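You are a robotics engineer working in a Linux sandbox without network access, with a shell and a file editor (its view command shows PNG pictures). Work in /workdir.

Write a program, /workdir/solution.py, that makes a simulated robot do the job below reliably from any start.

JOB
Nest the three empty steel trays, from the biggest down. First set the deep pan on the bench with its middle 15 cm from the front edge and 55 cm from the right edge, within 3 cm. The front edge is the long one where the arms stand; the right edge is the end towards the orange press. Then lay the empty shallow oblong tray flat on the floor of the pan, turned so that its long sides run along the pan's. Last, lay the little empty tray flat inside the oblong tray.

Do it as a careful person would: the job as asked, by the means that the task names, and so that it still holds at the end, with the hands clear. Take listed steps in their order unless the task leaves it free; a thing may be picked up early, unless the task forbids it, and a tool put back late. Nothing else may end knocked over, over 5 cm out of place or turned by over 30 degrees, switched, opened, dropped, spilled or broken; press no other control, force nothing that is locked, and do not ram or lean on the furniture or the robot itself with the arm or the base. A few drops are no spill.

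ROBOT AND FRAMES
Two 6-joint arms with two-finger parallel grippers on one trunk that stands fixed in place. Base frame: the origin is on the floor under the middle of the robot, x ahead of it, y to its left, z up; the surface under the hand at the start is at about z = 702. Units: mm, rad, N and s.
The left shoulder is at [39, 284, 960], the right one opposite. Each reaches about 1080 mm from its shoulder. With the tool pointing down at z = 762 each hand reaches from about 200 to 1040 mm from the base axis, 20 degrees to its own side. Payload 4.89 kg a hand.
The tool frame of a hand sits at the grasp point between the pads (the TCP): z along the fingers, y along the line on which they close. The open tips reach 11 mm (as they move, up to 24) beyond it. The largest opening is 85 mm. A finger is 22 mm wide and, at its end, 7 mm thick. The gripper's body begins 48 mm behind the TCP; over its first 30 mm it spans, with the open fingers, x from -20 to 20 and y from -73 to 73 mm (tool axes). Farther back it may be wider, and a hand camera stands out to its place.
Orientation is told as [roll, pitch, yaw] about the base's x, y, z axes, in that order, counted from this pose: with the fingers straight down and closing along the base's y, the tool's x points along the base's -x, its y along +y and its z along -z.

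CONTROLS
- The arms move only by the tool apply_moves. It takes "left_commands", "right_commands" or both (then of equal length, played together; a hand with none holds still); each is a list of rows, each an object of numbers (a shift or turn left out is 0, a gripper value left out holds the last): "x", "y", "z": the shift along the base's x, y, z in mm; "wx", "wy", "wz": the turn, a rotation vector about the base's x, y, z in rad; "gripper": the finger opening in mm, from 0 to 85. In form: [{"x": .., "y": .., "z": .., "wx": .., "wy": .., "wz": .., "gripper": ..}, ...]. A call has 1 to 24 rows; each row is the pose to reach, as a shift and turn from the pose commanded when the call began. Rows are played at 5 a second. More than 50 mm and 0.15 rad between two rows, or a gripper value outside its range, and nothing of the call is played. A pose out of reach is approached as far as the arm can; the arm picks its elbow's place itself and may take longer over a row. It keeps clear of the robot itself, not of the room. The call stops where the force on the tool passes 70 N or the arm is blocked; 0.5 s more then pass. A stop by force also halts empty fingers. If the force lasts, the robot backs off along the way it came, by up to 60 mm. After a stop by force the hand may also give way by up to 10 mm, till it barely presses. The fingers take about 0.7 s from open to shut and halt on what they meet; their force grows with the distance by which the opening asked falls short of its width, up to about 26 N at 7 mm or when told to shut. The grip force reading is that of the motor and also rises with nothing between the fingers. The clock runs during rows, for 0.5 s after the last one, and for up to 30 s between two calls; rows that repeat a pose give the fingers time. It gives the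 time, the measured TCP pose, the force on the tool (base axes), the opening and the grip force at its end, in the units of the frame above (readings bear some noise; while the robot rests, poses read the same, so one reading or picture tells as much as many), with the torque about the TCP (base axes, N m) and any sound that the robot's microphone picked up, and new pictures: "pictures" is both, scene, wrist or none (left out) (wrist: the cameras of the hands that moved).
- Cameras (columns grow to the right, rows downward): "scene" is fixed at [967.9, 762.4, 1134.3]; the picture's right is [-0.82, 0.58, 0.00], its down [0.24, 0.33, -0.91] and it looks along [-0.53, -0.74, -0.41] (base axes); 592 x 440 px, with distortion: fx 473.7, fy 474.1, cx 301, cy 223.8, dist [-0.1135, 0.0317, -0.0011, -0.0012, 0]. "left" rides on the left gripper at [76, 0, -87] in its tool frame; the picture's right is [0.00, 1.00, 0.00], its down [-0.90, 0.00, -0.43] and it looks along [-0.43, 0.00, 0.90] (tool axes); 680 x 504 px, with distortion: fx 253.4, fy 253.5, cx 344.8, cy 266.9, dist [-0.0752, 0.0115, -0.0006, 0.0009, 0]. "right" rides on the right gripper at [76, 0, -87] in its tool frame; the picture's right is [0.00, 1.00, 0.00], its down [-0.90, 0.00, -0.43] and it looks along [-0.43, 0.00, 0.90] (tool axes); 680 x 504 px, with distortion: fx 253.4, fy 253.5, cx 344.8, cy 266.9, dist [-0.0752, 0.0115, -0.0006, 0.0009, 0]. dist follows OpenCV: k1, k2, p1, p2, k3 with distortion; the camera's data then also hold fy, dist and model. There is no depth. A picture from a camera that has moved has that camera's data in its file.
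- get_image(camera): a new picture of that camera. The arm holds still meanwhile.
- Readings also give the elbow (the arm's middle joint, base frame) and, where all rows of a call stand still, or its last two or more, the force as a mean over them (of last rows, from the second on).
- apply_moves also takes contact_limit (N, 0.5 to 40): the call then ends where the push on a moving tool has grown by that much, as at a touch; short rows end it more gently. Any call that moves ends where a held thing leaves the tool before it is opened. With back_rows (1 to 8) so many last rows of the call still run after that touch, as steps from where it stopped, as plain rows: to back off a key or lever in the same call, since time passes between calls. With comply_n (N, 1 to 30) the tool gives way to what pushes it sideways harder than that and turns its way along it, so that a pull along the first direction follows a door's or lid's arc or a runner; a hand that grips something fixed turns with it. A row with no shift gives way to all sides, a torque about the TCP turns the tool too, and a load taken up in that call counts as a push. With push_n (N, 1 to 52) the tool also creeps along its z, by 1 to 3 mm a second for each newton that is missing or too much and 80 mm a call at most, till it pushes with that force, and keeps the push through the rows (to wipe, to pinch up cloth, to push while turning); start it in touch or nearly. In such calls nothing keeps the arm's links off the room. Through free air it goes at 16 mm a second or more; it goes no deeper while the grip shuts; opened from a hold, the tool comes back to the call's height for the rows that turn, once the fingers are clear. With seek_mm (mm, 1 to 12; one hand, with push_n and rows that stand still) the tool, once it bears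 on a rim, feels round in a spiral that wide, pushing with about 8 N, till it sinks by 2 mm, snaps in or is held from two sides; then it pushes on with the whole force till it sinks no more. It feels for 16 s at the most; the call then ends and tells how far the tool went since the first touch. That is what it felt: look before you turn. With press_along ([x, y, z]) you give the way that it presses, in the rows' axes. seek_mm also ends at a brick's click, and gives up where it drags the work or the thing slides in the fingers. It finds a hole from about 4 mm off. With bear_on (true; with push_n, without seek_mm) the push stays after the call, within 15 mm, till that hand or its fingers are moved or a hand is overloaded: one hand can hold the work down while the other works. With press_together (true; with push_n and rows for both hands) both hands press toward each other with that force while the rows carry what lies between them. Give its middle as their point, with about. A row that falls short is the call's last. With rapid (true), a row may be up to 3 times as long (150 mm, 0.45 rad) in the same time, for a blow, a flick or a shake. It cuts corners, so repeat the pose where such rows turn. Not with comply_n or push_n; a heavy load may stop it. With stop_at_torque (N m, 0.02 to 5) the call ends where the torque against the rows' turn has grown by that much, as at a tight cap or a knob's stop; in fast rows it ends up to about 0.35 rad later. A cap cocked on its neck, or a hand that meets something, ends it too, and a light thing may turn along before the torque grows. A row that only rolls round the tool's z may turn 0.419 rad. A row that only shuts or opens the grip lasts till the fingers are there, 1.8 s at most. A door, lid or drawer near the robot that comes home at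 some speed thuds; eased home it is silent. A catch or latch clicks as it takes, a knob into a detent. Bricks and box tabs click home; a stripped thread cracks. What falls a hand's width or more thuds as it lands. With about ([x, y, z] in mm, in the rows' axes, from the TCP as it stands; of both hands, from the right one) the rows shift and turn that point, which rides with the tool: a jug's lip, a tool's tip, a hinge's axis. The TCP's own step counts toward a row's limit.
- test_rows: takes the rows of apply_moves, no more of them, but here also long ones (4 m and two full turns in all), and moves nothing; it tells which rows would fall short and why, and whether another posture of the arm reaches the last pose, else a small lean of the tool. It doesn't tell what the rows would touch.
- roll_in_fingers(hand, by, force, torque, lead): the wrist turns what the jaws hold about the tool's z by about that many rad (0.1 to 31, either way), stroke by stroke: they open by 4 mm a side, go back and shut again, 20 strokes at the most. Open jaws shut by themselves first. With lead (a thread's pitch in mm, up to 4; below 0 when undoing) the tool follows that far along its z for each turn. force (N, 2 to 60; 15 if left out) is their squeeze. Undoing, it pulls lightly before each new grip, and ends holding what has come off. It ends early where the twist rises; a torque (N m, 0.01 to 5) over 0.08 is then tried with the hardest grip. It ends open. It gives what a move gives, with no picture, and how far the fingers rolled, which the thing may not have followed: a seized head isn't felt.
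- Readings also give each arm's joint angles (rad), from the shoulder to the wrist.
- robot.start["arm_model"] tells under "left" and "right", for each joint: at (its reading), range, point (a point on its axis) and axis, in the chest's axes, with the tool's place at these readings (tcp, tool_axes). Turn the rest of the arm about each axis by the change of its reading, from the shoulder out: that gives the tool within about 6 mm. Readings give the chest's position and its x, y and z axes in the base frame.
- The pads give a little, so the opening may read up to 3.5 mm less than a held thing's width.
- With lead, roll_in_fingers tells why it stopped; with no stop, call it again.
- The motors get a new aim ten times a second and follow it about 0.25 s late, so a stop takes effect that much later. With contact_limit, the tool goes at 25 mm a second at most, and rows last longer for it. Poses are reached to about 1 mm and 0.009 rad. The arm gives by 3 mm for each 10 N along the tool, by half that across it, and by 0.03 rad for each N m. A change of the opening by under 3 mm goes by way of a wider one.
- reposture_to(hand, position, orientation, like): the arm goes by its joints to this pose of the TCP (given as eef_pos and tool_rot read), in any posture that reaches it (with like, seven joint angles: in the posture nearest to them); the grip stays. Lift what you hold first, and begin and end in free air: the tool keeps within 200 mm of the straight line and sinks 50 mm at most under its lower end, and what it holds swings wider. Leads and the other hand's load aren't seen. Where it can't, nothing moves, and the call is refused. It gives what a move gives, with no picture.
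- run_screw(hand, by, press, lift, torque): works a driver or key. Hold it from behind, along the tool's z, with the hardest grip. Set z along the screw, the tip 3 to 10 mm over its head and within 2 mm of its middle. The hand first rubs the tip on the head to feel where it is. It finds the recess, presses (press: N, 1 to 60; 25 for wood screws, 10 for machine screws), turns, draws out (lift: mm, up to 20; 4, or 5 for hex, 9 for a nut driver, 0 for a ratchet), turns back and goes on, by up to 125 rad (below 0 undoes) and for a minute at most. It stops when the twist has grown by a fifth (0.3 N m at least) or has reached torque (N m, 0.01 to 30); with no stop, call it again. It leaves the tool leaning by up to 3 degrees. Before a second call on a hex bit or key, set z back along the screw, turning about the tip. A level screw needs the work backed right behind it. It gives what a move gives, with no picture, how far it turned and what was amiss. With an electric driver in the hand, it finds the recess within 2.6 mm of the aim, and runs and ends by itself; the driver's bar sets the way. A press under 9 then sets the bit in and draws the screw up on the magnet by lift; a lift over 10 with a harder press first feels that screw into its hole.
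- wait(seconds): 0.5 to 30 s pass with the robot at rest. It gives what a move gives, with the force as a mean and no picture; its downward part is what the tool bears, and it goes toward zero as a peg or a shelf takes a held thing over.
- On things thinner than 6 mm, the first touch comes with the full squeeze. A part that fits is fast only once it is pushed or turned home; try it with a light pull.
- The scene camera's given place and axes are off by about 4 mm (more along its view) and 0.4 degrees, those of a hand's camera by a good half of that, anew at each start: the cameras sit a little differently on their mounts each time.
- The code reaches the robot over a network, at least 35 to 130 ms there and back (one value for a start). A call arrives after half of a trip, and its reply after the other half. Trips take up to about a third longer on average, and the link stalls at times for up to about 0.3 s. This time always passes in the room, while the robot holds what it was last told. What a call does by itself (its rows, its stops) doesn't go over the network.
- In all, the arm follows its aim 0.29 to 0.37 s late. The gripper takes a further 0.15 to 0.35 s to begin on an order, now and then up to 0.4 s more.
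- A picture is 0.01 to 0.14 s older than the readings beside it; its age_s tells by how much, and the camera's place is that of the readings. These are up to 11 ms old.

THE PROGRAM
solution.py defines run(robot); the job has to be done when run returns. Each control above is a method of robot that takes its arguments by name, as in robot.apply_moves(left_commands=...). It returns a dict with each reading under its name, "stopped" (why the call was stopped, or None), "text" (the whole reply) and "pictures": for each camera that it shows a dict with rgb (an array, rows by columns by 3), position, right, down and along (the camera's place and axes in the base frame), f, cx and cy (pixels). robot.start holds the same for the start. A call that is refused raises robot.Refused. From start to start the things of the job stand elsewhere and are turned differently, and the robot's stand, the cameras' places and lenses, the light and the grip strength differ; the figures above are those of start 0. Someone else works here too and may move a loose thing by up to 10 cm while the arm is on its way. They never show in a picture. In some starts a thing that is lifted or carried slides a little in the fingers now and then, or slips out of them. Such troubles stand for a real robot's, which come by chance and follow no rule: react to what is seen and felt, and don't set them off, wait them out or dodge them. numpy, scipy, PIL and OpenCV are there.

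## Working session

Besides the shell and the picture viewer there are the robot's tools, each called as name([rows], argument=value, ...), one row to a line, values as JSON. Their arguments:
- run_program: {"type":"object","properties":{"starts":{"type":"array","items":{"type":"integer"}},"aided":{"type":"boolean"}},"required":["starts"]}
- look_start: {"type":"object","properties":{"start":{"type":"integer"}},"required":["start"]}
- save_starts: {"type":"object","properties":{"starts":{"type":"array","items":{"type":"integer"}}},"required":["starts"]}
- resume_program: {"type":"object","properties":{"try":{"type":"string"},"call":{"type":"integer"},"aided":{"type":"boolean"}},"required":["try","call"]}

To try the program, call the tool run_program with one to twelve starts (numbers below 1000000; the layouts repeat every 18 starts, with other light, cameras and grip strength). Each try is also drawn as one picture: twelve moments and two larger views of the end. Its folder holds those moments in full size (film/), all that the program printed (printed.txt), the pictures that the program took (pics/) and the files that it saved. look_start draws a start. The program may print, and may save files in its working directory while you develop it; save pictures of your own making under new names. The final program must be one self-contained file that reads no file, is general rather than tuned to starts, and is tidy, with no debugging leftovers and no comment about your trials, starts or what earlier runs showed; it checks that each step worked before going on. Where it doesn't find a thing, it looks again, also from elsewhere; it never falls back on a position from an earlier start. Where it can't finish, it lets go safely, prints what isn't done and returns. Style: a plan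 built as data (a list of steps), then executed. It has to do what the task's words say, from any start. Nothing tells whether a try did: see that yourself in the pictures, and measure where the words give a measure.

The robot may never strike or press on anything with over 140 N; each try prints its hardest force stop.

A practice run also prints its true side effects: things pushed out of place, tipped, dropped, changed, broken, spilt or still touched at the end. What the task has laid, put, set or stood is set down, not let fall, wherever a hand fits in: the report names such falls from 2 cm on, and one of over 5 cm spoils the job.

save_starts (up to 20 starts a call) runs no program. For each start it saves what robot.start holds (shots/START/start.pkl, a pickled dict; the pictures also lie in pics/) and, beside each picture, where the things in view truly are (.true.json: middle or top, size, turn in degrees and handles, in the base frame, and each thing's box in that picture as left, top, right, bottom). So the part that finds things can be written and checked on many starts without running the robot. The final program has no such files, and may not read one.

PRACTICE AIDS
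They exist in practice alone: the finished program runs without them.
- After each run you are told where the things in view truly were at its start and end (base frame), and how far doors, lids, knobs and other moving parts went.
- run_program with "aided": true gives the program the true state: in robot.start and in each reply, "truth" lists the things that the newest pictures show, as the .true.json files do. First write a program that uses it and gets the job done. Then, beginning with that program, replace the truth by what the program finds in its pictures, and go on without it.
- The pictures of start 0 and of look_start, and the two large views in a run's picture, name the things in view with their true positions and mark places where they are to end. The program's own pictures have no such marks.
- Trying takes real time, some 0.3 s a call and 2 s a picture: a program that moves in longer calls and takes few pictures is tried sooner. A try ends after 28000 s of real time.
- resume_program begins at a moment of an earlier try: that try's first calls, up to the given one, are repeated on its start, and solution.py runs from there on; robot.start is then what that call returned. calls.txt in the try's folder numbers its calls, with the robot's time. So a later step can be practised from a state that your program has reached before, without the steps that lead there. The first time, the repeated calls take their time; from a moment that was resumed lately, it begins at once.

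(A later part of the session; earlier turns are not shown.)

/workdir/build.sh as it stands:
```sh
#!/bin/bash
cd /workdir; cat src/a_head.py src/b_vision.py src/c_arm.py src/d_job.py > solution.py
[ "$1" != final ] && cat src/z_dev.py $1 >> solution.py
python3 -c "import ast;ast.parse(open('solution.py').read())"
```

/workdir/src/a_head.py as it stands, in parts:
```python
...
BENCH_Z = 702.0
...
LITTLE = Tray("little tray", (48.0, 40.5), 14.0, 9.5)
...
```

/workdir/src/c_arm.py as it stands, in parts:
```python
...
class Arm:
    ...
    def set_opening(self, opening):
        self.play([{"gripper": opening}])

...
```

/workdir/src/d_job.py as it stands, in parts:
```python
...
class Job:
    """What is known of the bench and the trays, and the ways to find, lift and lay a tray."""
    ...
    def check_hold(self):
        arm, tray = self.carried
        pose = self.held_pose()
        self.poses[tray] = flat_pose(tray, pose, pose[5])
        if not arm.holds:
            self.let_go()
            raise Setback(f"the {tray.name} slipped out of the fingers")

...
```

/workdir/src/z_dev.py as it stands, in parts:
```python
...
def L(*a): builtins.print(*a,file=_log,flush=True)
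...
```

```bash
cd /workdir && cat > inj_in.py <<'E'

_sd=Job.set_down
_drops={LITTLE:1}
def sd(self,base):
    arm,tray=self.carried
    if not _drops.get(tray) or base==BENCH_Z: return _sd(self,base)
    _drops[tray]-=1
    arm.set_opening(20); L('INJECTED drop'); self.check_hold()
Job.set_down=sd
E
./build.sh inj_in.py; for d in runs/0{07,09,10,11}*; do grep -B3 "slipped" $d/log.txt | grep -v "let_go\|##\|^--" | cut -c1-170 | sed "s|^|$(basename $d) |"; done
```

```text
007_start10   36 t53.7 carry<lift l [749.7, 494.5, 766.8] [-0.005, 0.007, -0.768] Fz -0.9 w 0.0 
007_start10       TRUE bolt tray [703.0, 446.0, 712.0] y -44 tilt 0 [702.0, 722.0]
007_start10   37 t55.0 set_opening<check_hold l [749.7, 494.4, 766.8] [-0.005, 0.007, -0.77] Fz -0.2 w 9.7 
009_start11       TRUE seal tray [697.0, -199.0, 733.0] y 0 tilt 37 [702.0, 764.0]
009_start11   84 t122.0 set_opening<check_hold r [684.6, -237.3, 805.2] [-0.002, 0.002, -0.002] Fz 0.2 w 9.9 
009_start11       TRUE seal tray [697.0, -208.0, 709.0] y 0 tilt 0 [702.0, 716.0]
009_start11   173 t275.8 carry<lift r [648.3, -106.6, 812.9] [0.023, -0.232, -1.56] Fz 0.6 w 0.0 stopped in row 6 (right hand): the held thing left the tool; the commanded 
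009_start11       TRUE seal tray [694.0, -103.0, 727.0] y -1 tilt 13 [710.0, 743.0]
009_start11   174 t277.1 set_opening<check_hold r [648.3, -106.5, 812.9] [0.023, -0.234, -1.56] Fz -0.1 w 9.9 
011_start16   20 t26.8 carry<line_up l [634.1, 88.1, 786.1] [0.003, 0.002, 0.005] Fz 1.2 w 0.0 stopped in row 9 (left hand): the held thing left the tool; the commanded p
011_start16       TRUE wash pan [637.0, 136.0, 727.0] y 0 tilt 0 [702.0, 752.0]
011_start16   35 t45.8 carry<line_up l [634.3, 69.0, 783.3] [-0.004, 0.003, 0.002] Fz 0.2 w 0.2 stopped in row 7 (left hand): the held thing left the tool; the commanded p
011_start16       TRUE wash pan [637.0, 112.0, 727.0] y 0 tilt 0 [702.0, 752.0]
011_start16   51 t66.5 carry<line_up l [634.9, -94.1, 784.8] [-0.01, 0.0, 0.0] Fz 0.3 w 0.0 
011_start16       TRUE wash pan [638.0, -128.0, 727.0] y 0 tilt 0 [702.0, 752.0]
011_start16   66 t83.6 carry<lift l [634.8, -43.9, 786.2] [-0.003, 0.003, -0.002] Fz -0.3 w 0.0 
011_start16       TRUE wash pan [638.0, -126.0, 727.0] y 0 tilt 0 [702.0, 752.0]
011_start8   40 t59.2 carry<lay_inside l [587.8, 154.1, 765.2] [-0.005, 0.0, -0.002] Fz -0.4 w 0.0 
011_start8       TRUE bolt tray [588.0, 107.0, 712.0] y 4 tilt 0 [702.0, 722.0]
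011_start9   65 t98.6 carry<lift r [597.5, -531.9, 771.1] [0.007, -0.002, -1.033] Fz 0.5 w 0.0 
011_start9       TRUE seal tray [630.0, -511.0, 709.0] y -60 tilt 0 [702.0, 716.0]
```

run_program(starts=[14], aided=true)

```text
start 14: the program ran to its end; ended at 109 s after 77 calls; force stops 0; side effects: none; picture: runs/014_start14/film.png
truly, at the start (base frame, mm): wash pan middle [624.0, 166.0, 727.0], turned -180.0 degrees; bare front strip top [620.0, 50.0, 702.0], turned -180.0 degrees; bolt tray middle [587.0, 434.0, 712.0], turned -59.0 degrees; wash pan top [624.0, 166.0, 705.0], turned -180.0 degrees; seal tray middle [658.0, -466.0, 709.0], turned -133.0 degrees; bolt tray top [587.0, 434.0, 705.0], turned -59.0 degrees; wire hook middle [810.0, -425.0, 704.0], turned -155.0 degrees; cam bearing cap middle [813.0, 309.0, 713.0], turned 179.0 degrees; cam bearing cap middle [817.0, 267.0, 713.0], turned 179.0 degrees; cam bearing cap middle [818.0, 351.0, 713.0], turned -179.0 degrees; cam bearing cap middle [815.0, 225.0, 713.0], turned 180.0 degrees; cam bearing cap middle [815.0, 393.0, 713.0], turned -178.0 degrees; mobile phone middle [828.0, -595.0, 706.0], turned -172.0 degrees; seventh valve guide middle [1058.0, -311.0, 839.0], slid to 0.0 (shut 0.0, open 1.0); grey rag middle [1057.0, -393.0, 834.0]; sixth valve guide middle [1053.0, -264.0, 839.0], slid to 0.0 (shut 0.0, open 1.0)
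truly, at the end (base frame, mm): wash pan middle [638.0, -113.0, 727.0], turned 180.0 degrees; bare front strip top [620.0, 50.0, 702.0], turned -180.0 degrees; bolt tray middle [639.0, -126.0, 716.0], turned 0.0 degrees; wash pan top [638.0, -113.0, 705.0], turned 180.0 degrees; seal tray middle [639.0, -123.0, 717.0], turned 179.0 degrees; bolt tray top [639.0, -126.0, 709.0], turned 0.0 degrees; cam bearing cap middle [813.0, 309.0, 713.0], turned 179.0 degrees; cam bearing cap middle [818.0, 351.0, 713.0], turned -179.0 degrees; cam bearing cap middle [815.0, 393.0, 713.0], turned -178.0 degrees; cam bearing cap middle [817.0, 267.0, 713.0], turned 179.0 degrees; wire hook middle [810.0, -425.0, 704.0], turned -155.0 degrees; cam bearing cap middle [815.0, 225.0, 713.0], turned 180.0 degrees; mobile phone middle [828.0, -595.0, 706.0], turned -172.0 degrees; spring retainer middle [918.0, 338.0, 710.0], turned -180.0 degrees; spring retainer middle [920.0, 292.0, 710.0], turned -180.0 degrees; spring retainer middle [918.0, 390.0, 710.0], turned -180.0 degrees
truly, parts that move: seventh valve guide slides from 0 (shut) to 1 (open) mm: 0 at the start, 0 to 0 on the way, 0 at the end; sixth valve guide slides from 0 (shut) to 1 (open) mm: 0 at the start, 0 to 0 on the way, 0 at the end; first valve guide slides from 0 (shut) to 1 (open) mm: 0 at the start, 0 to 0 on the way, 0 at the end; second valve guide slides from 0 (shut) to 1 (open) mm: 0 at the start, 0 to 0 on the way, 0 at the end; third valve guide slides from 0 (shut) to 1 (open) mm: 0 at the start, 0 to 0 on the way, 0 at the end; fourth valve guide slides from 0 (shut) to 1 (open) mm: 0 at the start, 0 to 0 on the way, 0 at the end; fifth valve guide slides from 0 (shut) to 1 (open) mm: 0 at the start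, 0 to 0 on the way, 0 at the end
Step: set the deep pan at its place on the bench
Step: lay the oblong tray flat in the pan
Step: lay the little tray flat in the oblong tray
Setback: the little tray slipped out of the fingers
Done: the three trays are nested at the pan's place.
```

```bash
cd /workdir && ./build.sh final && cmp solution.py final_v1.py && cmp solution.py runs/013_start214/solution.py && echo same
```

```text
same
```

run_program(starts=[90001,451237,777782,31415,271829,161804,999983,524288,65539,123456,8191,654321])

```text
start 90001: the program ran to its end; ended at 225 s after 140 calls; force stops 0; side effects: none; picture: runs/015_start90001/film.png
truly, at the start (base frame, mm): wash pan middle [596.0, 251.0, 727.0], turned 180.0 degrees; bare front strip top [620.0, 50.0, 702.0], turned 180.0 degrees; bolt tray middle [638.0, 516.0, 712.0], turned -76.0 degrees; wash pan top [596.0, 251.0, 705.0], turned 180.0 degrees; seal tray middle [561.0, -473.0, 709.0], turned -89.0 degrees; bolt tray top [638.0, 516.0, 705.0], turned -76.0 degrees; cam bearing cap middle [813.0, 309.0, 713.0], turned 179.0 degrees; cam bearing cap middle [817.0, 267.0, 713.0], turned 179.0 degrees; cam bearing cap middle [818.0, 351.0, 713.0], turned -179.0 degrees; cam bearing cap middle [815.0, 225.0, 713.0], turned 180.0 degrees; cam bearing cap middle [816.0, 393.0, 713.0], turned -178.0 degrees
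truly, at the end (base frame, mm): wash pan middle [641.0, -122.0, 727.0], turned 180.0 degrees; bare front strip top [620.0, 50.0, 702.0], turned 180.0 degrees; bolt tray middle [641.0, -129.0, 716.0], turned 0.0 degrees; wash pan top [641.0, -122.0, 705.0], turned 180.0 degrees; seal tray middle [641.0, -123.0, 717.0], turned 179.0 degrees; bolt tray top [641.0, -129.0, 709.0], turned 0.0 degrees; cam bearing cap middle [813.0, 309.0, 713.0], turned 179.0 degrees; cam bearing cap middle [818.0, 351.0, 713.0], turned -179.0 degrees; cam bearing cap middle [816.0, 393.0, 713.0], turned -178.0 degrees; cam bearing cap middle [817.0, 267.0, 713.0], turned 179.0 degrees; wire hook middle [810.0, -425.0, 704.0], turned -155.0 degrees; cam bearing cap middle [815.0, 225.0, 713.0], turned 180.0 degrees; mobile phone middle [828.0, -595.0, 706.0], turned -172.0 degrees; spring retainer middle [919.0, 337.0, 710.0], turned 180.0 degrees; spring retainer middle [920.0, 291.0, 710.0], turned 180.0 degrees; spring retainer middle [919.0, 389.0, 710.0], turned 180.0 degrees
truly, parts that move: sixth valve guide slides from 0 (shut) to 1 (open) mm: 0 at the start, 0 to 0 on the way, 0 at the end
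Step: set the deep pan at its place on the bench
Step: lay the oblong tray flat in the pan
Setback: the oblong tray slipped out of the fingers
Step: lay the oblong tray flat in the pan
Step: lay the little tray flat in the oblong tray
Setback: the little tray slipped out of the fingers
Step: lay the little tray flat in the oblong tray
Setback: the little tray slipped out of the fingers
Step: lay the little tray flat in the oblong tray
Done: the three trays are nested at the pan's place.

start 451237: the program ran to its end; ended at 127 s after 86 calls; force stops 0; side effects: none; picture: runs/015_start451237/film.png
truly, at the start (base frame, mm): wash pan middle [631.0, 112.0, 727.0], turned 180.0 degrees; bare front strip top [570.0, 50.0, 702.0], turned 180.0 degrees; bolt tray middle [546.0, 506.0, 712.0], turned 5.0 degrees; wash pan top [631.0, 112.0, 705.0], turned 180.0 degrees; seal tray middle [535.0, -392.0, 709.0], turned -133.0 degrees; bolt tray top [546.0, 506.0, 705.0], turned 5.0 degrees; wire hook middle [760.0, -425.0, 704.0], turned -155.0 degrees; cam bearing cap middle [765.0, 225.0, 713.0], turned 180.0 degrees; cam bearing cap middle [767.0, 267.0, 713.0], turned 179.0 degrees; cam bearing cap middle [763.0, 309.0, 713.0], turned 179.0 degrees; cam bearing cap middle [768.0, 351.0, 713.0], turned -179.0 degrees; sixth valve guide middle [1003.0, -264.0, 839.0], slid to 0.0 (shut 0.0, open 1.0); seventh valve guide middle [1008.0, -312.0, 839.0], slid to 0.0 (shut 0.0, open 1.0); cam bearing cap middle [766.0, 393.0, 713.0], turned -178.0 degrees; fifth valve guide middle [998.0, -215.0, 839.0], slid to 0.0 (shut 0.0, open 1.0); grey rag middle [1007.0, -394.0, 834.0]
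truly, at the end (base frame, mm): wash pan middle [585.0, -116.0, 727.0], turned 180.0 degrees; bare front strip top [570.0, 50.0, 702.0], turned 180.0 degrees; bolt tray middle [585.0, -124.0, 716.0], turned 0.0 degrees; wash pan top [585.0, -116.0, 705.0], turned 180.0 degrees; seal tray middle [584.0, -117.0, 717.0], turned 180.0 degrees; bolt tray top [585.0, -124.0, 709.0], turned 0.0 degrees; cam bearing cap middle [763.0, 309.0, 713.0], turned 179.0 degrees; cam bearing cap middle [768.0, 351.0, 713.0], turned -179.0 degrees; cam bearing cap middle [766.0, 393.0, 713.0], turned -178.0 degrees; cam bearing cap middle [767.0, 267.0, 713.0], turned 179.0 degrees; wire hook middle [760.0, -425.0, 704.0], turned -155.0 degrees; cam bearing cap middle [765.0, 225.0, 713.0], turned 180.0 degrees; mobile phone middle [778.0, -595.0, 706.0], turned -172.0 degrees; spring retainer middle [869.0, 337.0, 710.0], turned 180.0 degrees; spring retainer middle [870.0, 291.0, 710.0], turned 180.0 degrees; spring retainer middle [869.0, 389.0, 710.0], turned 180.0 degrees
truly, parts that move: sixth valve guide slides from 0 (shut) to 1 (open) mm: 0 at the start, 0 to 0 on the way, 0 at the end; seventh valve guide slides from 0 (shut) to 1 (open) mm: 0 at the start, 0 to 0 on the way, 0 at the end; fifth valve guide slides from 0 (shut) to 1 (open) mm: 0 at the start, 0 to 0 on the way, 0 at the end; first valve guide slides from 0 (shut) to 1 (open) mm: 0 at the start, 0 to 0 on the way, 0 at the end; second valve guide slides from 0 (shut) to 1 (open) mm: 0 at the start, 0 to 0 on the way, 0 at the end; third valve guide slides from 0 (shut) to 1 (open) mm: 0 at the start, 0 to 0 on the way, 0 at the end; fourth valve guide slides from 0 (shut) to 1 (open) mm: 0 at the start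, 0 to 0 on the way, 0 at the end
Step: set the deep pan at its place on the bench
Setback: the deep pan has been moved
Step: set the deep pan at its place on the bench
Step: lay the oblong tray flat in the pan
Step: lay the little tray flat in the oblong tray
Done: the three trays are nested at the pan's place.

start 777782: the program ran to its end; ended at 117 s after 78 calls; force stops 0; side effects: none; picture: runs/015_start777782/film.png
truly, at the start (base frame, mm): wash pan middle [547.0, 172.0, 727.0], turned 180.0 degrees; bare front strip top [570.0, 100.0, 702.0], turned 180.0 degrees; bolt tray middle [526.0, 450.0, 712.0], turned -146.0 degrees; wash pan top [547.0, 172.0, 705.0], turned 180.0 degrees; seal tray middle [590.0, -334.0, 709.0], turned 145.0 degrees; bolt tray top [526.0, 450.0, 705.0], turned -146.0 degrees; cam bearing cap middle [768.0, 401.0, 713.0], turned -179.0 degrees; cam bearing cap middle [763.0, 359.0, 713.0], turned 179.0 degrees; cam bearing cap middle [766.0, 443.0, 713.0], turned -178.0 degrees; cam bearing cap middle [768.0, 317.0, 713.0], turned 179.0 degrees; cam bearing cap middle [765.0, 275.0, 713.0], turned 180.0 degrees; spring retainer middle [869.0, 387.0, 710.0], turned 180.0 degrees; spring retainer middle [869.0, 439.0, 710.0], turned 180.0 degrees; spring retainer middle [871.0, 341.0, 710.0], turned 180.0 degrees; spring retainer middle [869.0, 489.0, 710.0], turned 180.0 degrees; spring retainer middle [910.0, 390.0, 710.0], turned 180.0 degrees
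truly, at the end (base frame, mm): wash pan middle [593.0, -67.0, 727.0], turned 180.0 degrees; bare front strip top [570.0, 100.0, 702.0], turned 180.0 degrees; bolt tray middle [593.0, -79.0, 716.0], turned 179.0 degrees; wash pan top [593.0, -67.0, 705.0], turned 180.0 degrees; seal tray middle [594.0, -70.0, 717.0], turned 179.0 degrees; bolt tray top [593.0, -79.0, 709.0], turned 179.0 degrees; cam bearing cap middle [763.0, 359.0, 713.0], turned 179.0 degrees; cam bearing cap middle [768.0, 317.0, 713.0], turned 179.0 degrees; cam bearing cap middle [765.0, 275.0, 713.0], turned 180.0 degrees; cam bearing cap middle [768.0, 401.0, 713.0], turned -179.0 degrees; wire hook middle [760.0, -375.0, 704.0], turned -155.0 degrees; cam bearing cap middle [766.0, 443.0, 713.0], turned -178.0 degrees; mobile phone middle [778.0, -545.0, 706.0], turned -172.0 degrees; spring retainer middle [871.0, 341.0, 710.0], turned 180.0 degrees; spring retainer middle [869.0, 387.0, 710.0], turned 180.0 degrees; spring retainer middle [869.0, 439.0, 710.0], turned 180.0 degrees
truly, parts that move: seventh valve guide slides from 0 (shut) to 1 (open) mm: 0 at the start, 0 to 0 on the way, 0 at the end
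Step: set the deep pan at its place on the bench
Step: lay the oblong tray flat in the pan
Step: lay the little tray flat in the oblong tray
Done: the three trays are nested at the pan's place.

start 31415: the program ran to its end; ended at 196 s after 138 calls; force stops 0; side effects: none; picture: runs/015_start31415/film.png
truly, at the start (base frame, mm): wash pan middle [516.0, 126.0, 727.0], turned -180.0 degrees; bare front strip top [570.0, 0.0, 702.0], turned -180.0 degrees; bolt tray middle [606.0, 356.0, 712.0], turned -2.0 degrees; wash pan top [516.0, 126.0, 705.0], turned -180.0 degrees; seal tray middle [494.0, -534.0, 709.0], turned -115.0 degrees; bolt tray top [606.0, 356.0, 705.0], turned -2.0 degrees; cam bearing cap middle [765.0, 175.0, 713.0], turned 180.0 degrees; cam bearing cap middle [767.0, 217.0, 713.0], turned 179.0 degrees; cam bearing cap middle [763.0, 259.0, 713.0], turned 179.0 degrees; wire hook middle [760.0, -475.0, 704.0], turned -155.0 degrees; cam bearing cap middle [768.0, 301.0, 713.0], turned -179.0 degrees; cam bearing cap middle [765.0, 343.0, 713.0], turned -178.0 degrees
truly, at the end (base frame, mm): wash pan middle [585.0, -176.0, 727.0], turned 180.0 degrees; bare front strip top [570.0, 0.0, 702.0], turned -180.0 degrees; bolt tray middle [584.0, -182.0, 716.0], turned 0.0 degrees; wash pan top [585.0, -176.0, 705.0], turned 180.0 degrees; seal tray middle [584.0, -176.0, 717.0], turned 179.0 degrees; bolt tray top [584.0, -182.0, 709.0], turned 0.0 degrees; cam bearing cap middle [765.0, 343.0, 713.0], turned -178.0 degrees; cam bearing cap middle [768.0, 301.0, 713.0], turned -179.0 degrees; cam bearing cap middle [763.0, 259.0, 713.0], turned 179.0 degrees; wire hook middle [760.0, -475.0, 704.0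], turned -155.0 degrees; cam bearing cap middle [767.0, 217.0, 713.0], turned 179.0 degrees; cam bearing cap middle [765.0, 175.0, 713.0], turned 180.0 degrees; spring retainer middle [868.0, 340.0, 710.0], turned -180.0 degrees; spring retainer middle [868.0, 288.0, 710.0], turned -180.0 degrees; spring retainer middle [869.0, 389.0, 710.0], turned -180.0 degrees; spring retainer middle [870.0, 242.0, 710.0], turned -180.0 degrees
truly, parts that move: seventh valve guide slides from 0 (shut) to 1 (open) mm: 0 at the start, 0 to 0 on the way, 0 at the end; sixth valve guide slides from 0 (shut) to 1 (open) mm: 0 at the start, 0 to 0 on the way, 0 at the end; fourth valve guide slides from 0 (shut) to 1 (open) mm: 0 at the start, 0 to 0 on the way, 0 at the end; fifth valve guide slides from 0 (shut) to 1 (open) mm: 0 at the start, 0 to 0 on the way, 0 at the end
Step: set the deep pan at its place on the bench
Step: lay the oblong tray flat in the pan
Setback: the oblong tray slipped out of the fingers
Step: lay the oblong tray flat in the pan
Setback: the oblong tray slipped out of the fingers
Step: lay the oblong tray flat in the pan
Step: lay the little tray flat in the oblong tray
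Setback: the little tray has slid in the fingers
Step: lay the little tray flat in the oblong tray
Done: the three trays are nested at the pan's place.

start 271829: the program ran to its end; ended at 125 s after 79 calls; force stops 0; side effects: none; picture: runs/015_start271829/film.png
truly, at the start (base frame, mm): wash pan middle [708.0, 210.0, 727.0], turned 180.0 degrees; bare front strip top [670.0, 100.0, 702.0], turned 180.0 degrees; bolt tray middle [693.0, 439.0, 712.0], turned -73.0 degrees; wash pan top [708.0, 210.0, 705.0], turned 180.0 degrees; seal tray middle [600.0, -479.0, 709.0], turned 10.0 degrees; bolt tray top [693.0, 439.0, 705.0], turned -73.0 degrees; cam bearing cap middle [863.0, 359.0, 713.0], turned 179.0 degrees; cam bearing cap middle [868.0, 317.0, 713.0], turned 179.0 degrees; cam bearing cap middle [868.0, 401.0, 713.0], turned -179.0 degrees; cam bearing cap middle [865.0, 275.0, 713.0], turned 180.0 degrees; cam bearing cap middle [866.0, 443.0, 713.0], turned -178.0 degrees; wire hook middle [860.0, -375.0, 704.0], turned -155.0 degrees; mobile phone middle [878.0, -545.0, 706.0], turned -172.0 degrees; spring retainer middle [969.0, 387.0, 710.0], turned 180.0 degrees; spring retainer middle [971.0, 341.0, 710.0], turned 180.0 degrees
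truly, at the end (base frame, mm): wash pan middle [689.0, -73.0, 727.0], turned 180.0 degrees; bare front strip top [670.0, 100.0, 702.0], turned 180.0 degrees; bolt tray middle [689.0, -80.0, 716.0], turned 0.0 degrees; wash pan top [689.0, -73.0, 705.0], turned 180.0 degrees; seal tray middle [691.0, -73.0, 717.0], turned -1.0 degrees; bolt tray top [689.0, -80.0, 709.0], turned 0.0 degrees; cam bearing cap middle [863.0, 359.0, 713.0], turned 179.0 degrees; cam bearing cap middle [868.0, 317.0, 713.0], turned 179.0 degrees; cam bearing cap middle [865.0, 275.0, 713.0], turned 180.0 degrees; cam bearing cap middle [868.0, 401.0, 713.0], turned -179.0 degrees; wire hook middle [860.0, -375.0, 704.0], turned -155.0 degrees; cam bearing cap middle [866.0, 443.0, 713.0], turned -178.0 degrees; mobile phone middle [878.0, -545.0, 706.0], turned -172.0 degrees; spring retainer middle [971.0, 341.0, 710.0], turned 180.0 degrees
truly, parts that move: second valve guide slides from 0 (shut) to 1 (open) mm: 0 at the start, 0 to 0 on the way, 0 at the end; third valve guide slides from 0 (shut) to 1 (open) mm: 0 at the start, 0 to 0 on the way, 0 at the end; fourth valve guide slides from 0 (shut) to 1 (open) mm: 0 at the start, 0 to 0 on the way, 0 at the end; fifth valve guide slides from 0 (shut) to 1 (open) mm: 0 at the start, 0 to 0 on the way, 0 at the end; sixth valve guide slides from 0 (shut) to 1 (open) mm: 0 at the start, 0 to 0 on the way, 0 at the end; seventh valve guide slides from 0 (shut) to 1 (open) mm: 0 at the start, 0 to 0 on the way, 0 at the end
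Step: set the deep pan at its place on the bench
Step: lay the oblong tray flat in the pan
Step: lay the little tray flat in the oblong tray
Done: the three trays are nested at the pan's place.

start 161804: the program ran to its end; ended at 124 s after 85 calls; force stops 0; side effects: none; picture: runs/015_start161804/film.png
truly, at the start (base frame, mm): wash pan middle [547.0, 172.0, 727.0], turned 180.0 degrees; bare front strip top [570.0, 100.0, 702.0], turned 180.0 degrees; bolt tray middle [526.0, 450.0, 712.0], turned -146.0 degrees; wash pan top [547.0, 172.0, 705.0], turned 180.0 degrees; seal tray middle [590.0, -334.0, 709.0], turned 145.0 degrees; bolt tray top [526.0, 450.0, 705.0], turned -146.0 degrees; cam bearing cap middle [766.0, 443.0, 713.0], turned -178.0 degrees; cam bearing cap middle [768.0, 401.0, 713.0], turned -179.0 degrees; cam bearing cap middle [763.0, 359.0, 713.0], turned 179.0 degrees; cam bearing cap middle [768.0, 317.0, 713.0], turned 179.0 degrees; cam bearing cap middle [765.0, 275.0, 713.0], turned 180.0 degrees; spring retainer middle [869.0, 439.0, 710.0], turned 180.0 degrees; spring retainer middle [869.0, 387.0, 710.0], turned 180.0 degrees; spring retainer middle [869.0, 489.0, 710.0], turned 180.0 degrees; spring retainer middle [871.0, 341.0, 710.0], turned 180.0 degrees; spring retainer middle [909.0, 439.0, 710.0], turned 180.0 degrees
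truly, at the end (base frame, mm): wash pan middle [589.0, -70.0, 727.0], turned -180.0 degrees; bare front strip top [570.0, 100.0, 702.0], turned 180.0 degrees; bolt tray middle [590.0, -82.0, 716.0], turned -180.0 degrees; wash pan top [589.0, -70.0, 705.0], turned -180.0 degrees; seal tray middle [591.0, -76.0, 717.0], turned 180.0 degrees; bolt tray top [590.0, -82.0, 709.0], turned -180.0 degrees; cam bearing cap middle [763.0, 359.0, 713.0], turned 179.0 degrees; cam bearing cap middle [768.0, 317.0, 713.0], turned 179.0 degrees; cam bearing cap middle [765.0, 275.0, 713.0], turned 180.0 degrees; cam bearing cap middle [768.0, 401.0, 713.0], turned -179.0 degrees; wire hook middle [760.0, -375.0, 704.0], turned -155.0 degrees; cam bearing cap middle [766.0, 443.0, 713.0], turned -178.0 degrees; mobile phone middle [778.0, -545.0, 706.0], turned -172.0 degrees; spring retainer middle [871.0, 341.0, 710.0], turned 180.0 degrees; spring retainer middle [869.0, 387.0, 710.0], turned 180.0 degrees; spring retainer middle [869.0, 439.0, 710.0], turned 180.0 degrees
truly, parts that move: second valve guide slides from 0 (shut) to 1 (open) mm: 0 at the start, 0 to 0 on the way, 0 at the end; third valve guide slides from 0 (shut) to 1 (open) mm: 0 at the start, 0 to 0 on the way, 0 at the end; fourth valve guide slides from 0 (shut) to 1 (open) mm: 0 at the start, 0 to 0 on the way, 0 at the end; fifth valve guide slides from 0 (shut) to 1 (open) mm: 0 at the start, 0 to 0 on the way, 0 at the end; sixth valve guide slides from 0 (shut) to 1 (open) mm: 0 at the start, 0 to 0 on the way, 0 at the end
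Step: set the deep pan at its place on the bench
Step: lay the oblong tray flat in the pan
Step: lay the little tray flat in the oblong tray
Done: the three trays are nested at the pan's place.

start 999983: the program ran to its end; ended at 133 s after 89 calls; force stops 0; side effects: none; picture: runs/015_start999983/film.png
truly, at the start (base frame, mm): wash pan middle [708.0, 210.0, 727.0], turned 180.0 degrees; bare front strip top [670.0, 100.0, 702.0], turned 180.0 degrees; bolt tray middle [693.0, 439.0, 712.0], turned -73.0 degrees; wash pan top [708.0, 210.0, 705.0], turned 180.0 degrees; seal tray middle [600.0, -479.0, 709.0], turned 10.0 degrees; bolt tray top [693.0, 439.0, 705.0], turned -73.0 degrees; cam bearing cap middle [863.0, 359.0, 713.0], turned 179.0 degrees; cam bearing cap middle [868.0, 317.0, 713.0], turned 179.0 degrees; cam bearing cap middle [868.0, 401.0, 713.0], turned -179.0 degrees; cam bearing cap middle [865.0, 275.0, 713.0], turned 180.0 degrees; cam bearing cap middle [866.0, 443.0, 713.0], turned -178.0 degrees; spring retainer middle [971.0, 341.0, 710.0], turned 180.0 degrees; spring retainer middle [969.0, 387.0, 710.0], turned 180.0 degrees; wire hook middle [860.0, -375.0, 704.0], turned -155.0 degrees; spring retainer middle [969.0, 439.0, 710.0], turned 180.0 degrees; spring retainer middle [969.0, 489.0, 710.0], turned 180.0 degrees
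truly, at the end (base frame, mm): wash pan middle [691.0, -67.0, 727.0], turned -180.0 degrees; bare front strip top [670.0, 100.0, 702.0], turned 180.0 degrees; bolt tray middle [693.0, -75.0, 716.0], turned 0.0 degrees; wash pan top [691.0, -67.0, 705.0], turned -180.0 degrees; seal tray middle [693.0, -69.0, 717.0], turned -1.0 degrees; bolt tray top [693.0, -75.0, 709.0], turned 0.0 degrees; cam bearing cap middle [863.0, 359.0, 713.0], turned 179.0 degrees; cam bearing cap middle [868.0, 317.0, 713.0], turned 179.0 degrees; cam bearing cap middle [865.0, 275.0, 713.0], turned 180.0 degrees; cam bearing cap middle [868.0, 401.0, 713.0], turned -179.0 degrees; wire hook middle [860.0, -375.0, 704.0], turned -155.0 degrees; cam bearing cap middle [866.0, 443.0, 713.0], turned -178.0 degrees; mobile phone middle [878.0, -545.0, 706.0], turned -172.0 degrees; spring retainer middle [971.0, 341.0, 710.0], turned 180.0 degrees
Step: set the deep pan at its place on the bench
Setback: the deep pan has been moved
Step: set the deep pan at its place on the bench
Step: lay the oblong tray flat in the pan
Step: lay the little tray flat in the oblong tray
Done: the three trays are nested at the pan's place.

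start 524288: the program ran to its end; ended at 240 s after 163 calls; force stops 0; side effects: none; picture: runs/015_start524288/film.png
truly, at the start (base frame, mm): wash pan middle [547.0, 172.0, 727.0], turned 180.0 degrees; bare front strip top [570.0, 100.0, 702.0], turned 180.0 degrees; bolt tray middle [526.0, 450.0, 712.0], turned -146.0 degrees; wash pan top [547.0, 172.0, 705.0], turned 180.0 degrees; seal tray middle [590.0, -334.0, 709.0], turned 145.0 degrees; bolt tray top [526.0, 450.0, 705.0], turned -146.0 degrees; cam bearing cap middle [763.0, 359.0, 713.0], turned 179.0 degrees; cam bearing cap middle [768.0, 401.0, 713.0], turned -179.0 degrees; cam bearing cap middle [768.0, 317.0, 713.0], turned 179.0 degrees; cam bearing cap middle [766.0, 443.0, 713.0], turned -178.0 degrees; cam bearing cap middle [765.0, 275.0, 713.0], turned 180.0 degrees; spring retainer middle [869.0, 387.0, 710.0], turned 180.0 degrees; spring retainer middle [871.0, 341.0, 710.0], turned 180.0 degrees; spring retainer middle [869.0, 439.0, 710.0], turned 180.0 degrees; spring retainer middle [869.0, 489.0, 710.0], turned 180.0 degrees; spring retainer middle [910.0, 390.0, 710.0], turned 180.0 degrees
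truly, at the end (base frame, mm): wash pan middle [587.0, -66.0, 727.0], turned -180.0 degrees; bare front strip top [570.0, 100.0, 702.0], turned 180.0 degrees; bolt tray middle [587.0, -73.0, 716.0], turned -180.0 degrees; wash pan top [587.0, -66.0, 705.0], turned -180.0 degrees; seal tray middle [590.0, -67.0, 717.0], turned 179.0 degrees; bolt tray top [587.0, -73.0, 709.0], turned -180.0 degrees; cam bearing cap middle [763.0, 359.0, 713.0], turned 179.0 degrees; cam bearing cap middle [768.0, 317.0, 713.0], turned 179.0 degrees; cam bearing cap middle [765.0, 275.0, 713.0], turned 180.0 degrees; cam bearing cap middle [768.0, 401.0, 713.0], turned -179.0 degrees; wire hook middle [760.0, -375.0, 704.0], turned -155.0 degrees; cam bearing cap middle [766.0, 443.0, 713.0], turned -178.0 degrees; mobile phone middle [778.0, -545.0, 706.0], turned -172.0 degrees; spring retainer middle [871.0, 341.0, 710.0], turned 180.0 degrees; spring retainer middle [869.0, 387.0, 710.0], turned 180.0 degrees; spring retainer middle [869.0, 439.0, 710.0], turned 180.0 degrees
truly, parts that move: second valve guide slides from 0 (shut) to 1 (open) mm: 0 at the start, 0 to 0 on the way, 0 at the end; third valve guide slides from 0 (shut) to 1 (open) mm: 0 at the start, 0 to 0 on the way, 0 at the end; fourth valve guide slides from 0 (shut) to 1 (open) mm: 0 at the start, 0 to 0 on the way, 0 at the end; fifth valve guide slides from 0 (shut) to 1 (open) mm: 0 at the start, 0 to 0 on the way, 0 at the end; sixth valve guide slides from 0 (shut) to 1 (open) mm: 0 at the start, 0 to 0 on the way, 0 at the end; seventh valve guide slides from 0 (shut) to 1 (open) mm: 0 at the start, 0 to 0 on the way, 0 at the end
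Step: set the deep pan at its place on the bench
Setback: the deep pan has been moved
Step: set the deep pan at its place on the bench
Step: lay the oblong tray flat in the pan
Setback: the deep pan is not where it was
Step: set the deep pan at its place on the bench
Step: lay the oblong tray flat in the pan
Step: lay the little tray flat in the oblong tray
Done: the three trays are nested at the pan's place.

start 65539: the program ran to its end; ended at 146 s after 87 calls; force stops 0; side effects: none; picture: runs/015_start65539/film.png
truly, at the start (base frame, mm): wash pan middle [596.0, 251.0, 727.0], turned 180.0 degrees; bare front strip top [620.0, 50.0, 702.0], turned 180.0 degrees; bolt tray middle [638.0, 516.0, 712.0], turned -76.0 degrees; wash pan top [596.0, 251.0, 705.0], turned 180.0 degrees; seal tray middle [561.0, -473.0, 709.0], turned -89.0 degrees; bolt tray top [638.0, 516.0, 705.0], turned -76.0 degrees; cam bearing cap middle [813.0, 309.0, 713.0], turned 179.0 degrees; cam bearing cap middle [817.0, 267.0, 713.0], turned 179.0 degrees; cam bearing cap middle [818.0, 351.0, 713.0], turned -179.0 degrees; cam bearing cap middle [815.0, 225.0, 713.0], turned 180.0 degrees; cam bearing cap middle [816.0, 393.0, 713.0], turned -178.0 degrees; spring retainer middle [920.0, 291.0, 710.0], turned 180.0 degrees; spring retainer middle [919.0, 337.0, 710.0], turned 180.0 degrees; spring retainer middle [919.0, 389.0, 710.0], turned 180.0 degrees; spring retainer middle [960.0, 290.0, 710.0], turned 180.0 degrees; spring retainer middle [919.0, 439.0, 710.0], turned 180.0 degrees
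truly, at the end (base frame, mm): wash pan middle [643.0, -123.0, 727.0], turned 180.0 degrees; bare front strip top [620.0, 50.0, 702.0], turned 180.0 degrees; bolt tray middle [642.0, -128.0, 716.0], turned 0.0 degrees; wash pan top [643.0, -123.0, 705.0], turned 180.0 degrees; seal tray middle [642.0, -121.0, 717.0], turned 0.0 degrees; bolt tray top [642.0, -128.0, 709.0], turned 0.0 degrees; cam bearing cap middle [813.0, 309.0, 713.0], turned 179.0 degrees; cam bearing cap middle [818.0, 351.0, 713.0], turned -179.0 degrees; cam bearing cap middle [816.0, 393.0, 713.0], turned -178.0 degrees; cam bearing cap middle [817.0, 267.0, 713.0], turned 179.0 degrees; wire hook middle [810.0, -425.0, 704.0], turned -155.0 degrees; cam bearing cap middle [815.0, 225.0, 713.0], turned 180.0 degrees; mobile phone middle [828.0, -595.0, 706.0], turned -172.0 degrees; spring retainer middle [919.0, 337.0, 710.0], turned 180.0 degrees; spring retainer middle [920.0, 291.0, 710.0], turned 180.0 degrees; spring retainer middle [919.0, 389.0, 710.0], turned 180.0 degrees
truly, parts that move: sixth valve guide slides from 0 (shut) to 1 (open) mm: 0 at the start, 0 to 0 on the way, 0 at the end; seventh valve guide slides from 0 (shut) to 1 (open) mm: 0 at the start, 0 to 0 on the way, 0 at the end
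Step: set the deep pan at its place on the bench
Step: lay the oblong tray flat in the pan
Setback: the oblong tray has been moved
Step: lay the oblong tray flat in the pan
Step: lay the little tray flat in the oblong tray
Done: the three trays are nested at the pan's place.

start 123456: the program ran to its end; ended at 134 s after 92 calls; force stops 0; side effects: none; picture: runs/015_start123456/film.png
truly, at the start (base frame, mm): wash pan middle [570.0, 143.0, 727.0], turned 180.0 degrees; bare front strip top [570.0, 50.0, 702.0], turned 180.0 degrees; bolt tray middle [584.0, 427.0, 712.0], turned 25.0 degrees; wash pan top [570.0, 143.0, 705.0], turned 180.0 degrees; seal tray middle [533.0, -507.0, 709.0], turned 72.0 degrees; bolt tray top [584.0, 427.0, 705.0], turned 25.0 degrees; cam bearing cap middle [765.0, 225.0, 713.0], turned 180.0 degrees; wire hook middle [760.0, -425.0, 704.0], turned -155.0 degrees; cam bearing cap middle [767.0, 267.0, 713.0], turned 179.0 degrees; cam bearing cap middle [763.0, 309.0, 713.0], turned 179.0 degrees; cam bearing cap middle [768.0, 351.0, 713.0], turned -179.0 degrees; sixth valve guide middle [1003.0, -264.0, 839.0], slid to 0.0 (shut 0.0, open 1.0); seventh valve guide middle [1008.0, -312.0, 839.0], slid to 0.0 (shut 0.0, open 1.0); fifth valve guide middle [998.0, -215.0, 839.0], slid to 0.0 (shut 0.0, open 1.0); cam bearing cap middle [766.0, 393.0, 713.0], turned -178.0 degrees; grey rag middle [1007.0, -394.0, 834.0]
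truly, at the end (base frame, mm): wash pan middle [585.0, -118.0, 727.0], turned 180.0 degrees; bare front strip top [570.0, 50.0, 702.0], turned 180.0 degrees; bolt tray middle [586.0, -127.0, 716.0], turned 0.0 degrees; wash pan top [585.0, -118.0, 705.0], turned 180.0 degrees; seal tray middle [586.0, -121.0, 717.0], turned 0.0 degrees; bolt tray top [586.0, -127.0, 709.0], turned 0.0 degrees; cam bearing cap middle [763.0, 309.0, 713.0], turned 179.0 degrees; cam bearing cap middle [768.0, 351.0, 713.0], turned -179.0 degrees; cam bearing cap middle [766.0, 393.0, 713.0], turned -178.0 degrees; cam bearing cap middle [767.0, 267.0, 713.0], turned 179.0 degrees; wire hook middle [760.0, -425.0, 704.0], turned -155.0 degrees; cam bearing cap middle [765.0, 225.0, 713.0], turned 180.0 degrees; mobile phone middle [778.0, -595.0, 706.0], turned -172.0 degrees; spring retainer middle [869.0, 337.0, 710.0], turned 180.0 degrees; spring retainer middle [870.0, 291.0, 710.0], turned 180.0 degrees; spring retainer middle [869.0, 389.0, 710.0], turned 180.0 degrees
truly, parts that move: sixth valve guide slides from 0 (shut) to 1 (open) mm: 0 at the start, 0 to 0 on the way, 0 at the end; seventh valve guide slides from 0 (shut) to 1 (open) mm: 0 at the start, 0 to 0 on the way, 0 at the end; fifth valve guide slides from 0 (shut) to 1 (open) mm: 0 at the start, 0 to 0 on the way, 0 at the end
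Step: set the deep pan at its place on the bench
Setback: the deep pan has been moved
Step: set the deep pan at its place on the bench
Step: lay the oblong tray flat in the pan
Step: lay the little tray flat in the oblong tray
Done: the three trays are nested at the pan's place.

start 8191: the program ran to its end; ended at 131 s after 79 calls; force stops 0; side effects: none; picture: runs/015_start8191/film.png
truly, at the start (base frame, mm): wash pan middle [596.0, 251.0, 727.0], turned 180.0 degrees; bare front strip top [620.0, 50.0, 702.0], turned 180.0 degrees; bolt tray middle [638.0, 516.0, 712.0], turned -76.0 degrees; wash pan top [596.0, 251.0, 705.0], turned 180.0 degrees; seal tray middle [561.0, -473.0, 709.0], turned -89.0 degrees; bolt tray top [638.0, 516.0, 705.0], turned -76.0 degrees; wire hook middle [810.0, -425.0, 704.0], turned -155.0 degrees; cam bearing cap middle [813.0, 309.0, 713.0], turned 179.0 degrees; cam bearing cap middle [817.0, 267.0, 713.0], turned 179.0 degrees; cam bearing cap middle [818.0, 351.0, 713.0], turned -179.0 degrees; cam bearing cap middle [815.0, 225.0, 713.0], turned 180.0 degrees; cam bearing cap middle [816.0, 393.0, 713.0], turned -178.0 degrees; fifth valve guide middle [1048.0, -215.0, 839.0], slid to 0.0 (shut 0.0, open 1.0); fourth valve guide middle [1043.0, -167.0, 839.0], slid to 0.0 (shut 0.0, open 1.0); sixth valve guide middle [1053.0, -264.0, 839.0], slid to 0.0 (shut 0.0, open 1.0); third valve guide middle [1037.0, -118.0, 839.0], slid to 0.0 (shut 0.0, open 1.0)
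truly, at the end (base frame, mm): wash pan middle [639.0, -122.0, 727.0], turned 180.0 degrees; bare front strip top [620.0, 50.0, 702.0], turned 180.0 degrees; bolt tray middle [639.0, -129.0, 716.0], turned -1.0 degrees; wash pan top [639.0, -122.0, 705.0], turned 180.0 degrees; seal tray middle [640.0, -123.0, 717.0], turned -1.0 degrees; bolt tray top [639.0, -129.0, 709.0], turned -1.0 degrees; cam bearing cap middle [813.0, 309.0, 713.0], turned 179.0 degrees; cam bearing cap middle [818.0, 351.0, 713.0], turned -179.0 degrees; cam bearing cap middle [816.0, 393.0, 713.0], turned -178.0 degrees; cam bearing cap middle [817.0, 267.0, 713.0], turned 179.0 degrees; wire hook middle [810.0, -425.0, 704.0], turned -155.0 degrees; cam bearing cap middle [815.0, 225.0, 713.0], turned 180.0 degrees; mobile phone middle [828.0, -595.0, 706.0], turned -172.0 degrees; spring retainer middle [919.0, 337.0, 710.0], turned 180.0 degrees; spring retainer middle [920.0, 291.0, 710.0], turned 180.0 degrees; spring retainer middle [919.0, 389.0, 710.0], turned 180.0 degrees
truly, parts that move: fifth valve guide slides from 0 (shut) to 1 (open) mm: 0 at the start, 0 to 0 on the way, 0 at the end; fourth valve guide slides from 0 (shut) to 1 (open) mm: 0 at the start, 0 to 0 on the way, 0 at the end; sixth valve guide slides from 0 (shut) to 1 (open) mm: 0 at the start, 0 to 0 on the way, 0 at the end; third valve guide slides from 0 (shut) to 1 (open) mm: 0 at the start, 0 to 0 on the way, 0 at the end; first valve guide slides from 0 (shut) to 1 (open) mm: 0 at the start, 0 to 0 on the way, 0 at the end; second valve guide slides from 0 (shut) to 1 (open) mm: 0 at the start, 0 to 0 on the way, 0 at the end
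Step: set the deep pan at its place on the bench
Step: lay the oblong tray flat in the pan
Step: lay the little tray flat in the oblong tray
Done: the three trays are nested at the pan's place.

start 654321: the program ran to its end; ended at 118 s after 80 calls; force stops 0; side effects: none; picture: runs/015_start654321/film.png
truly, at the start (base frame, mm): wash pan middle [558.0, 74.0, 727.0], turned 180.0 degrees; bare front strip top [570.0, 0.0, 702.0], turned 180.0 degrees; bolt tray middle [542.0, 363.0, 712.0], turned 30.0 degrees; wash pan top [558.0, 74.0, 705.0], turned 180.0 degrees; seal tray middle [494.0, -513.0, 709.0], turned 128.0 degrees; bolt tray top [542.0, 363.0, 705.0], turned 30.0 degrees; cam bearing cap middle [763.0, 259.0, 713.0], turned 179.0 degrees; cam bearing cap middle [768.0, 301.0, 713.0], turned -179.0 degrees; cam bearing cap middle [767.0, 217.0, 713.0], turned 179.0 degrees; cam bearing cap middle [766.0, 343.0, 713.0], turned -178.0 degrees; cam bearing cap middle [765.0, 175.0, 713.0], turned 180.0 degrees; spring retainer middle [869.0, 287.0, 710.0], turned 180.0 degrees; spring retainer middle [870.0, 241.0, 710.0], turned 180.0 degrees; spring retainer middle [869.0, 339.0, 710.0], turned 180.0 degrees; spring retainer middle [869.0, 389.0, 710.0], turned 180.0 degrees; spring retainer middle [910.0, 240.0, 710.0], turned 180.0 degrees
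truly, at the end (base frame, mm): wash pan middle [589.0, -169.0, 727.0], turned 180.0 degrees; bare front strip top [570.0, 0.0, 702.0], turned 180.0 degrees; bolt tray middle [587.0, -180.0, 716.0], turned 0.0 degrees; wash pan top [589.0, -169.0, 705.0], turned 180.0 degrees; seal tray middle [588.0, -172.0, 717.0], turned 178.0 degrees; bolt tray top [587.0, -180.0, 709.0], turned 0.0 degrees; cam bearing cap middle [766.0, 343.0, 713.0], turned -178.0 degrees; cam bearing cap middle [768.0, 301.0, 713.0], turned -179.0 degrees; cam bearing cap middle [763.0, 259.0, 713.0], turned 179.0 degrees; wire hook middle [760.0, -475.0, 704.0], turned -155.0 degrees; cam bearing cap middle [767.0, 217.0, 713.0], turned 179.0 degrees; cam bearing cap middle [765.0, 175.0, 713.0], turned 180.0 degrees; spring retainer middle [869.0, 339.0, 710.0], turned 180.0 degrees; spring retainer middle [869.0, 287.0, 710.0], turned 180.0 degrees; spring retainer middle [869.0, 389.0, 710.0], turned 180.0 degrees; spring retainer middle [870.0, 241.0, 710.0], turned 180.0 degrees
truly, parts that move: second valve guide slides from 0 (shut) to 1 (open) mm: 0 at the start, 0 to 0 on the way, 0 at the end; third valve guide slides from 0 (shut) to 1 (open) mm: 0 at the start, 0 to 0 on the way, 0 at the end; seventh valve guide slides from 0 (shut) to 1 (open) mm: 0 at the start, 0 to 0 on the way, 0 at the end; fourth valve guide slides from 0 (shut) to 1 (open) mm: 0 at the start, 0 to 0 on the way, 0 at the end; fifth valve guide slides from 0 (shut) to 1 (open) mm: 0 at the start, 0 to 0 on the way, 0 at the end; sixth valve guide slides from 0 (shut) to 1 (open) mm: 0 at the start, 0 to 0 on the way, 0 at the end
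Step: set the deep pan at its place on the bench
Step: lay the oblong tray flat in the pan
Step: lay the little tray flat in the oblong tray
Done: the three trays are nested at the pan's place.
```

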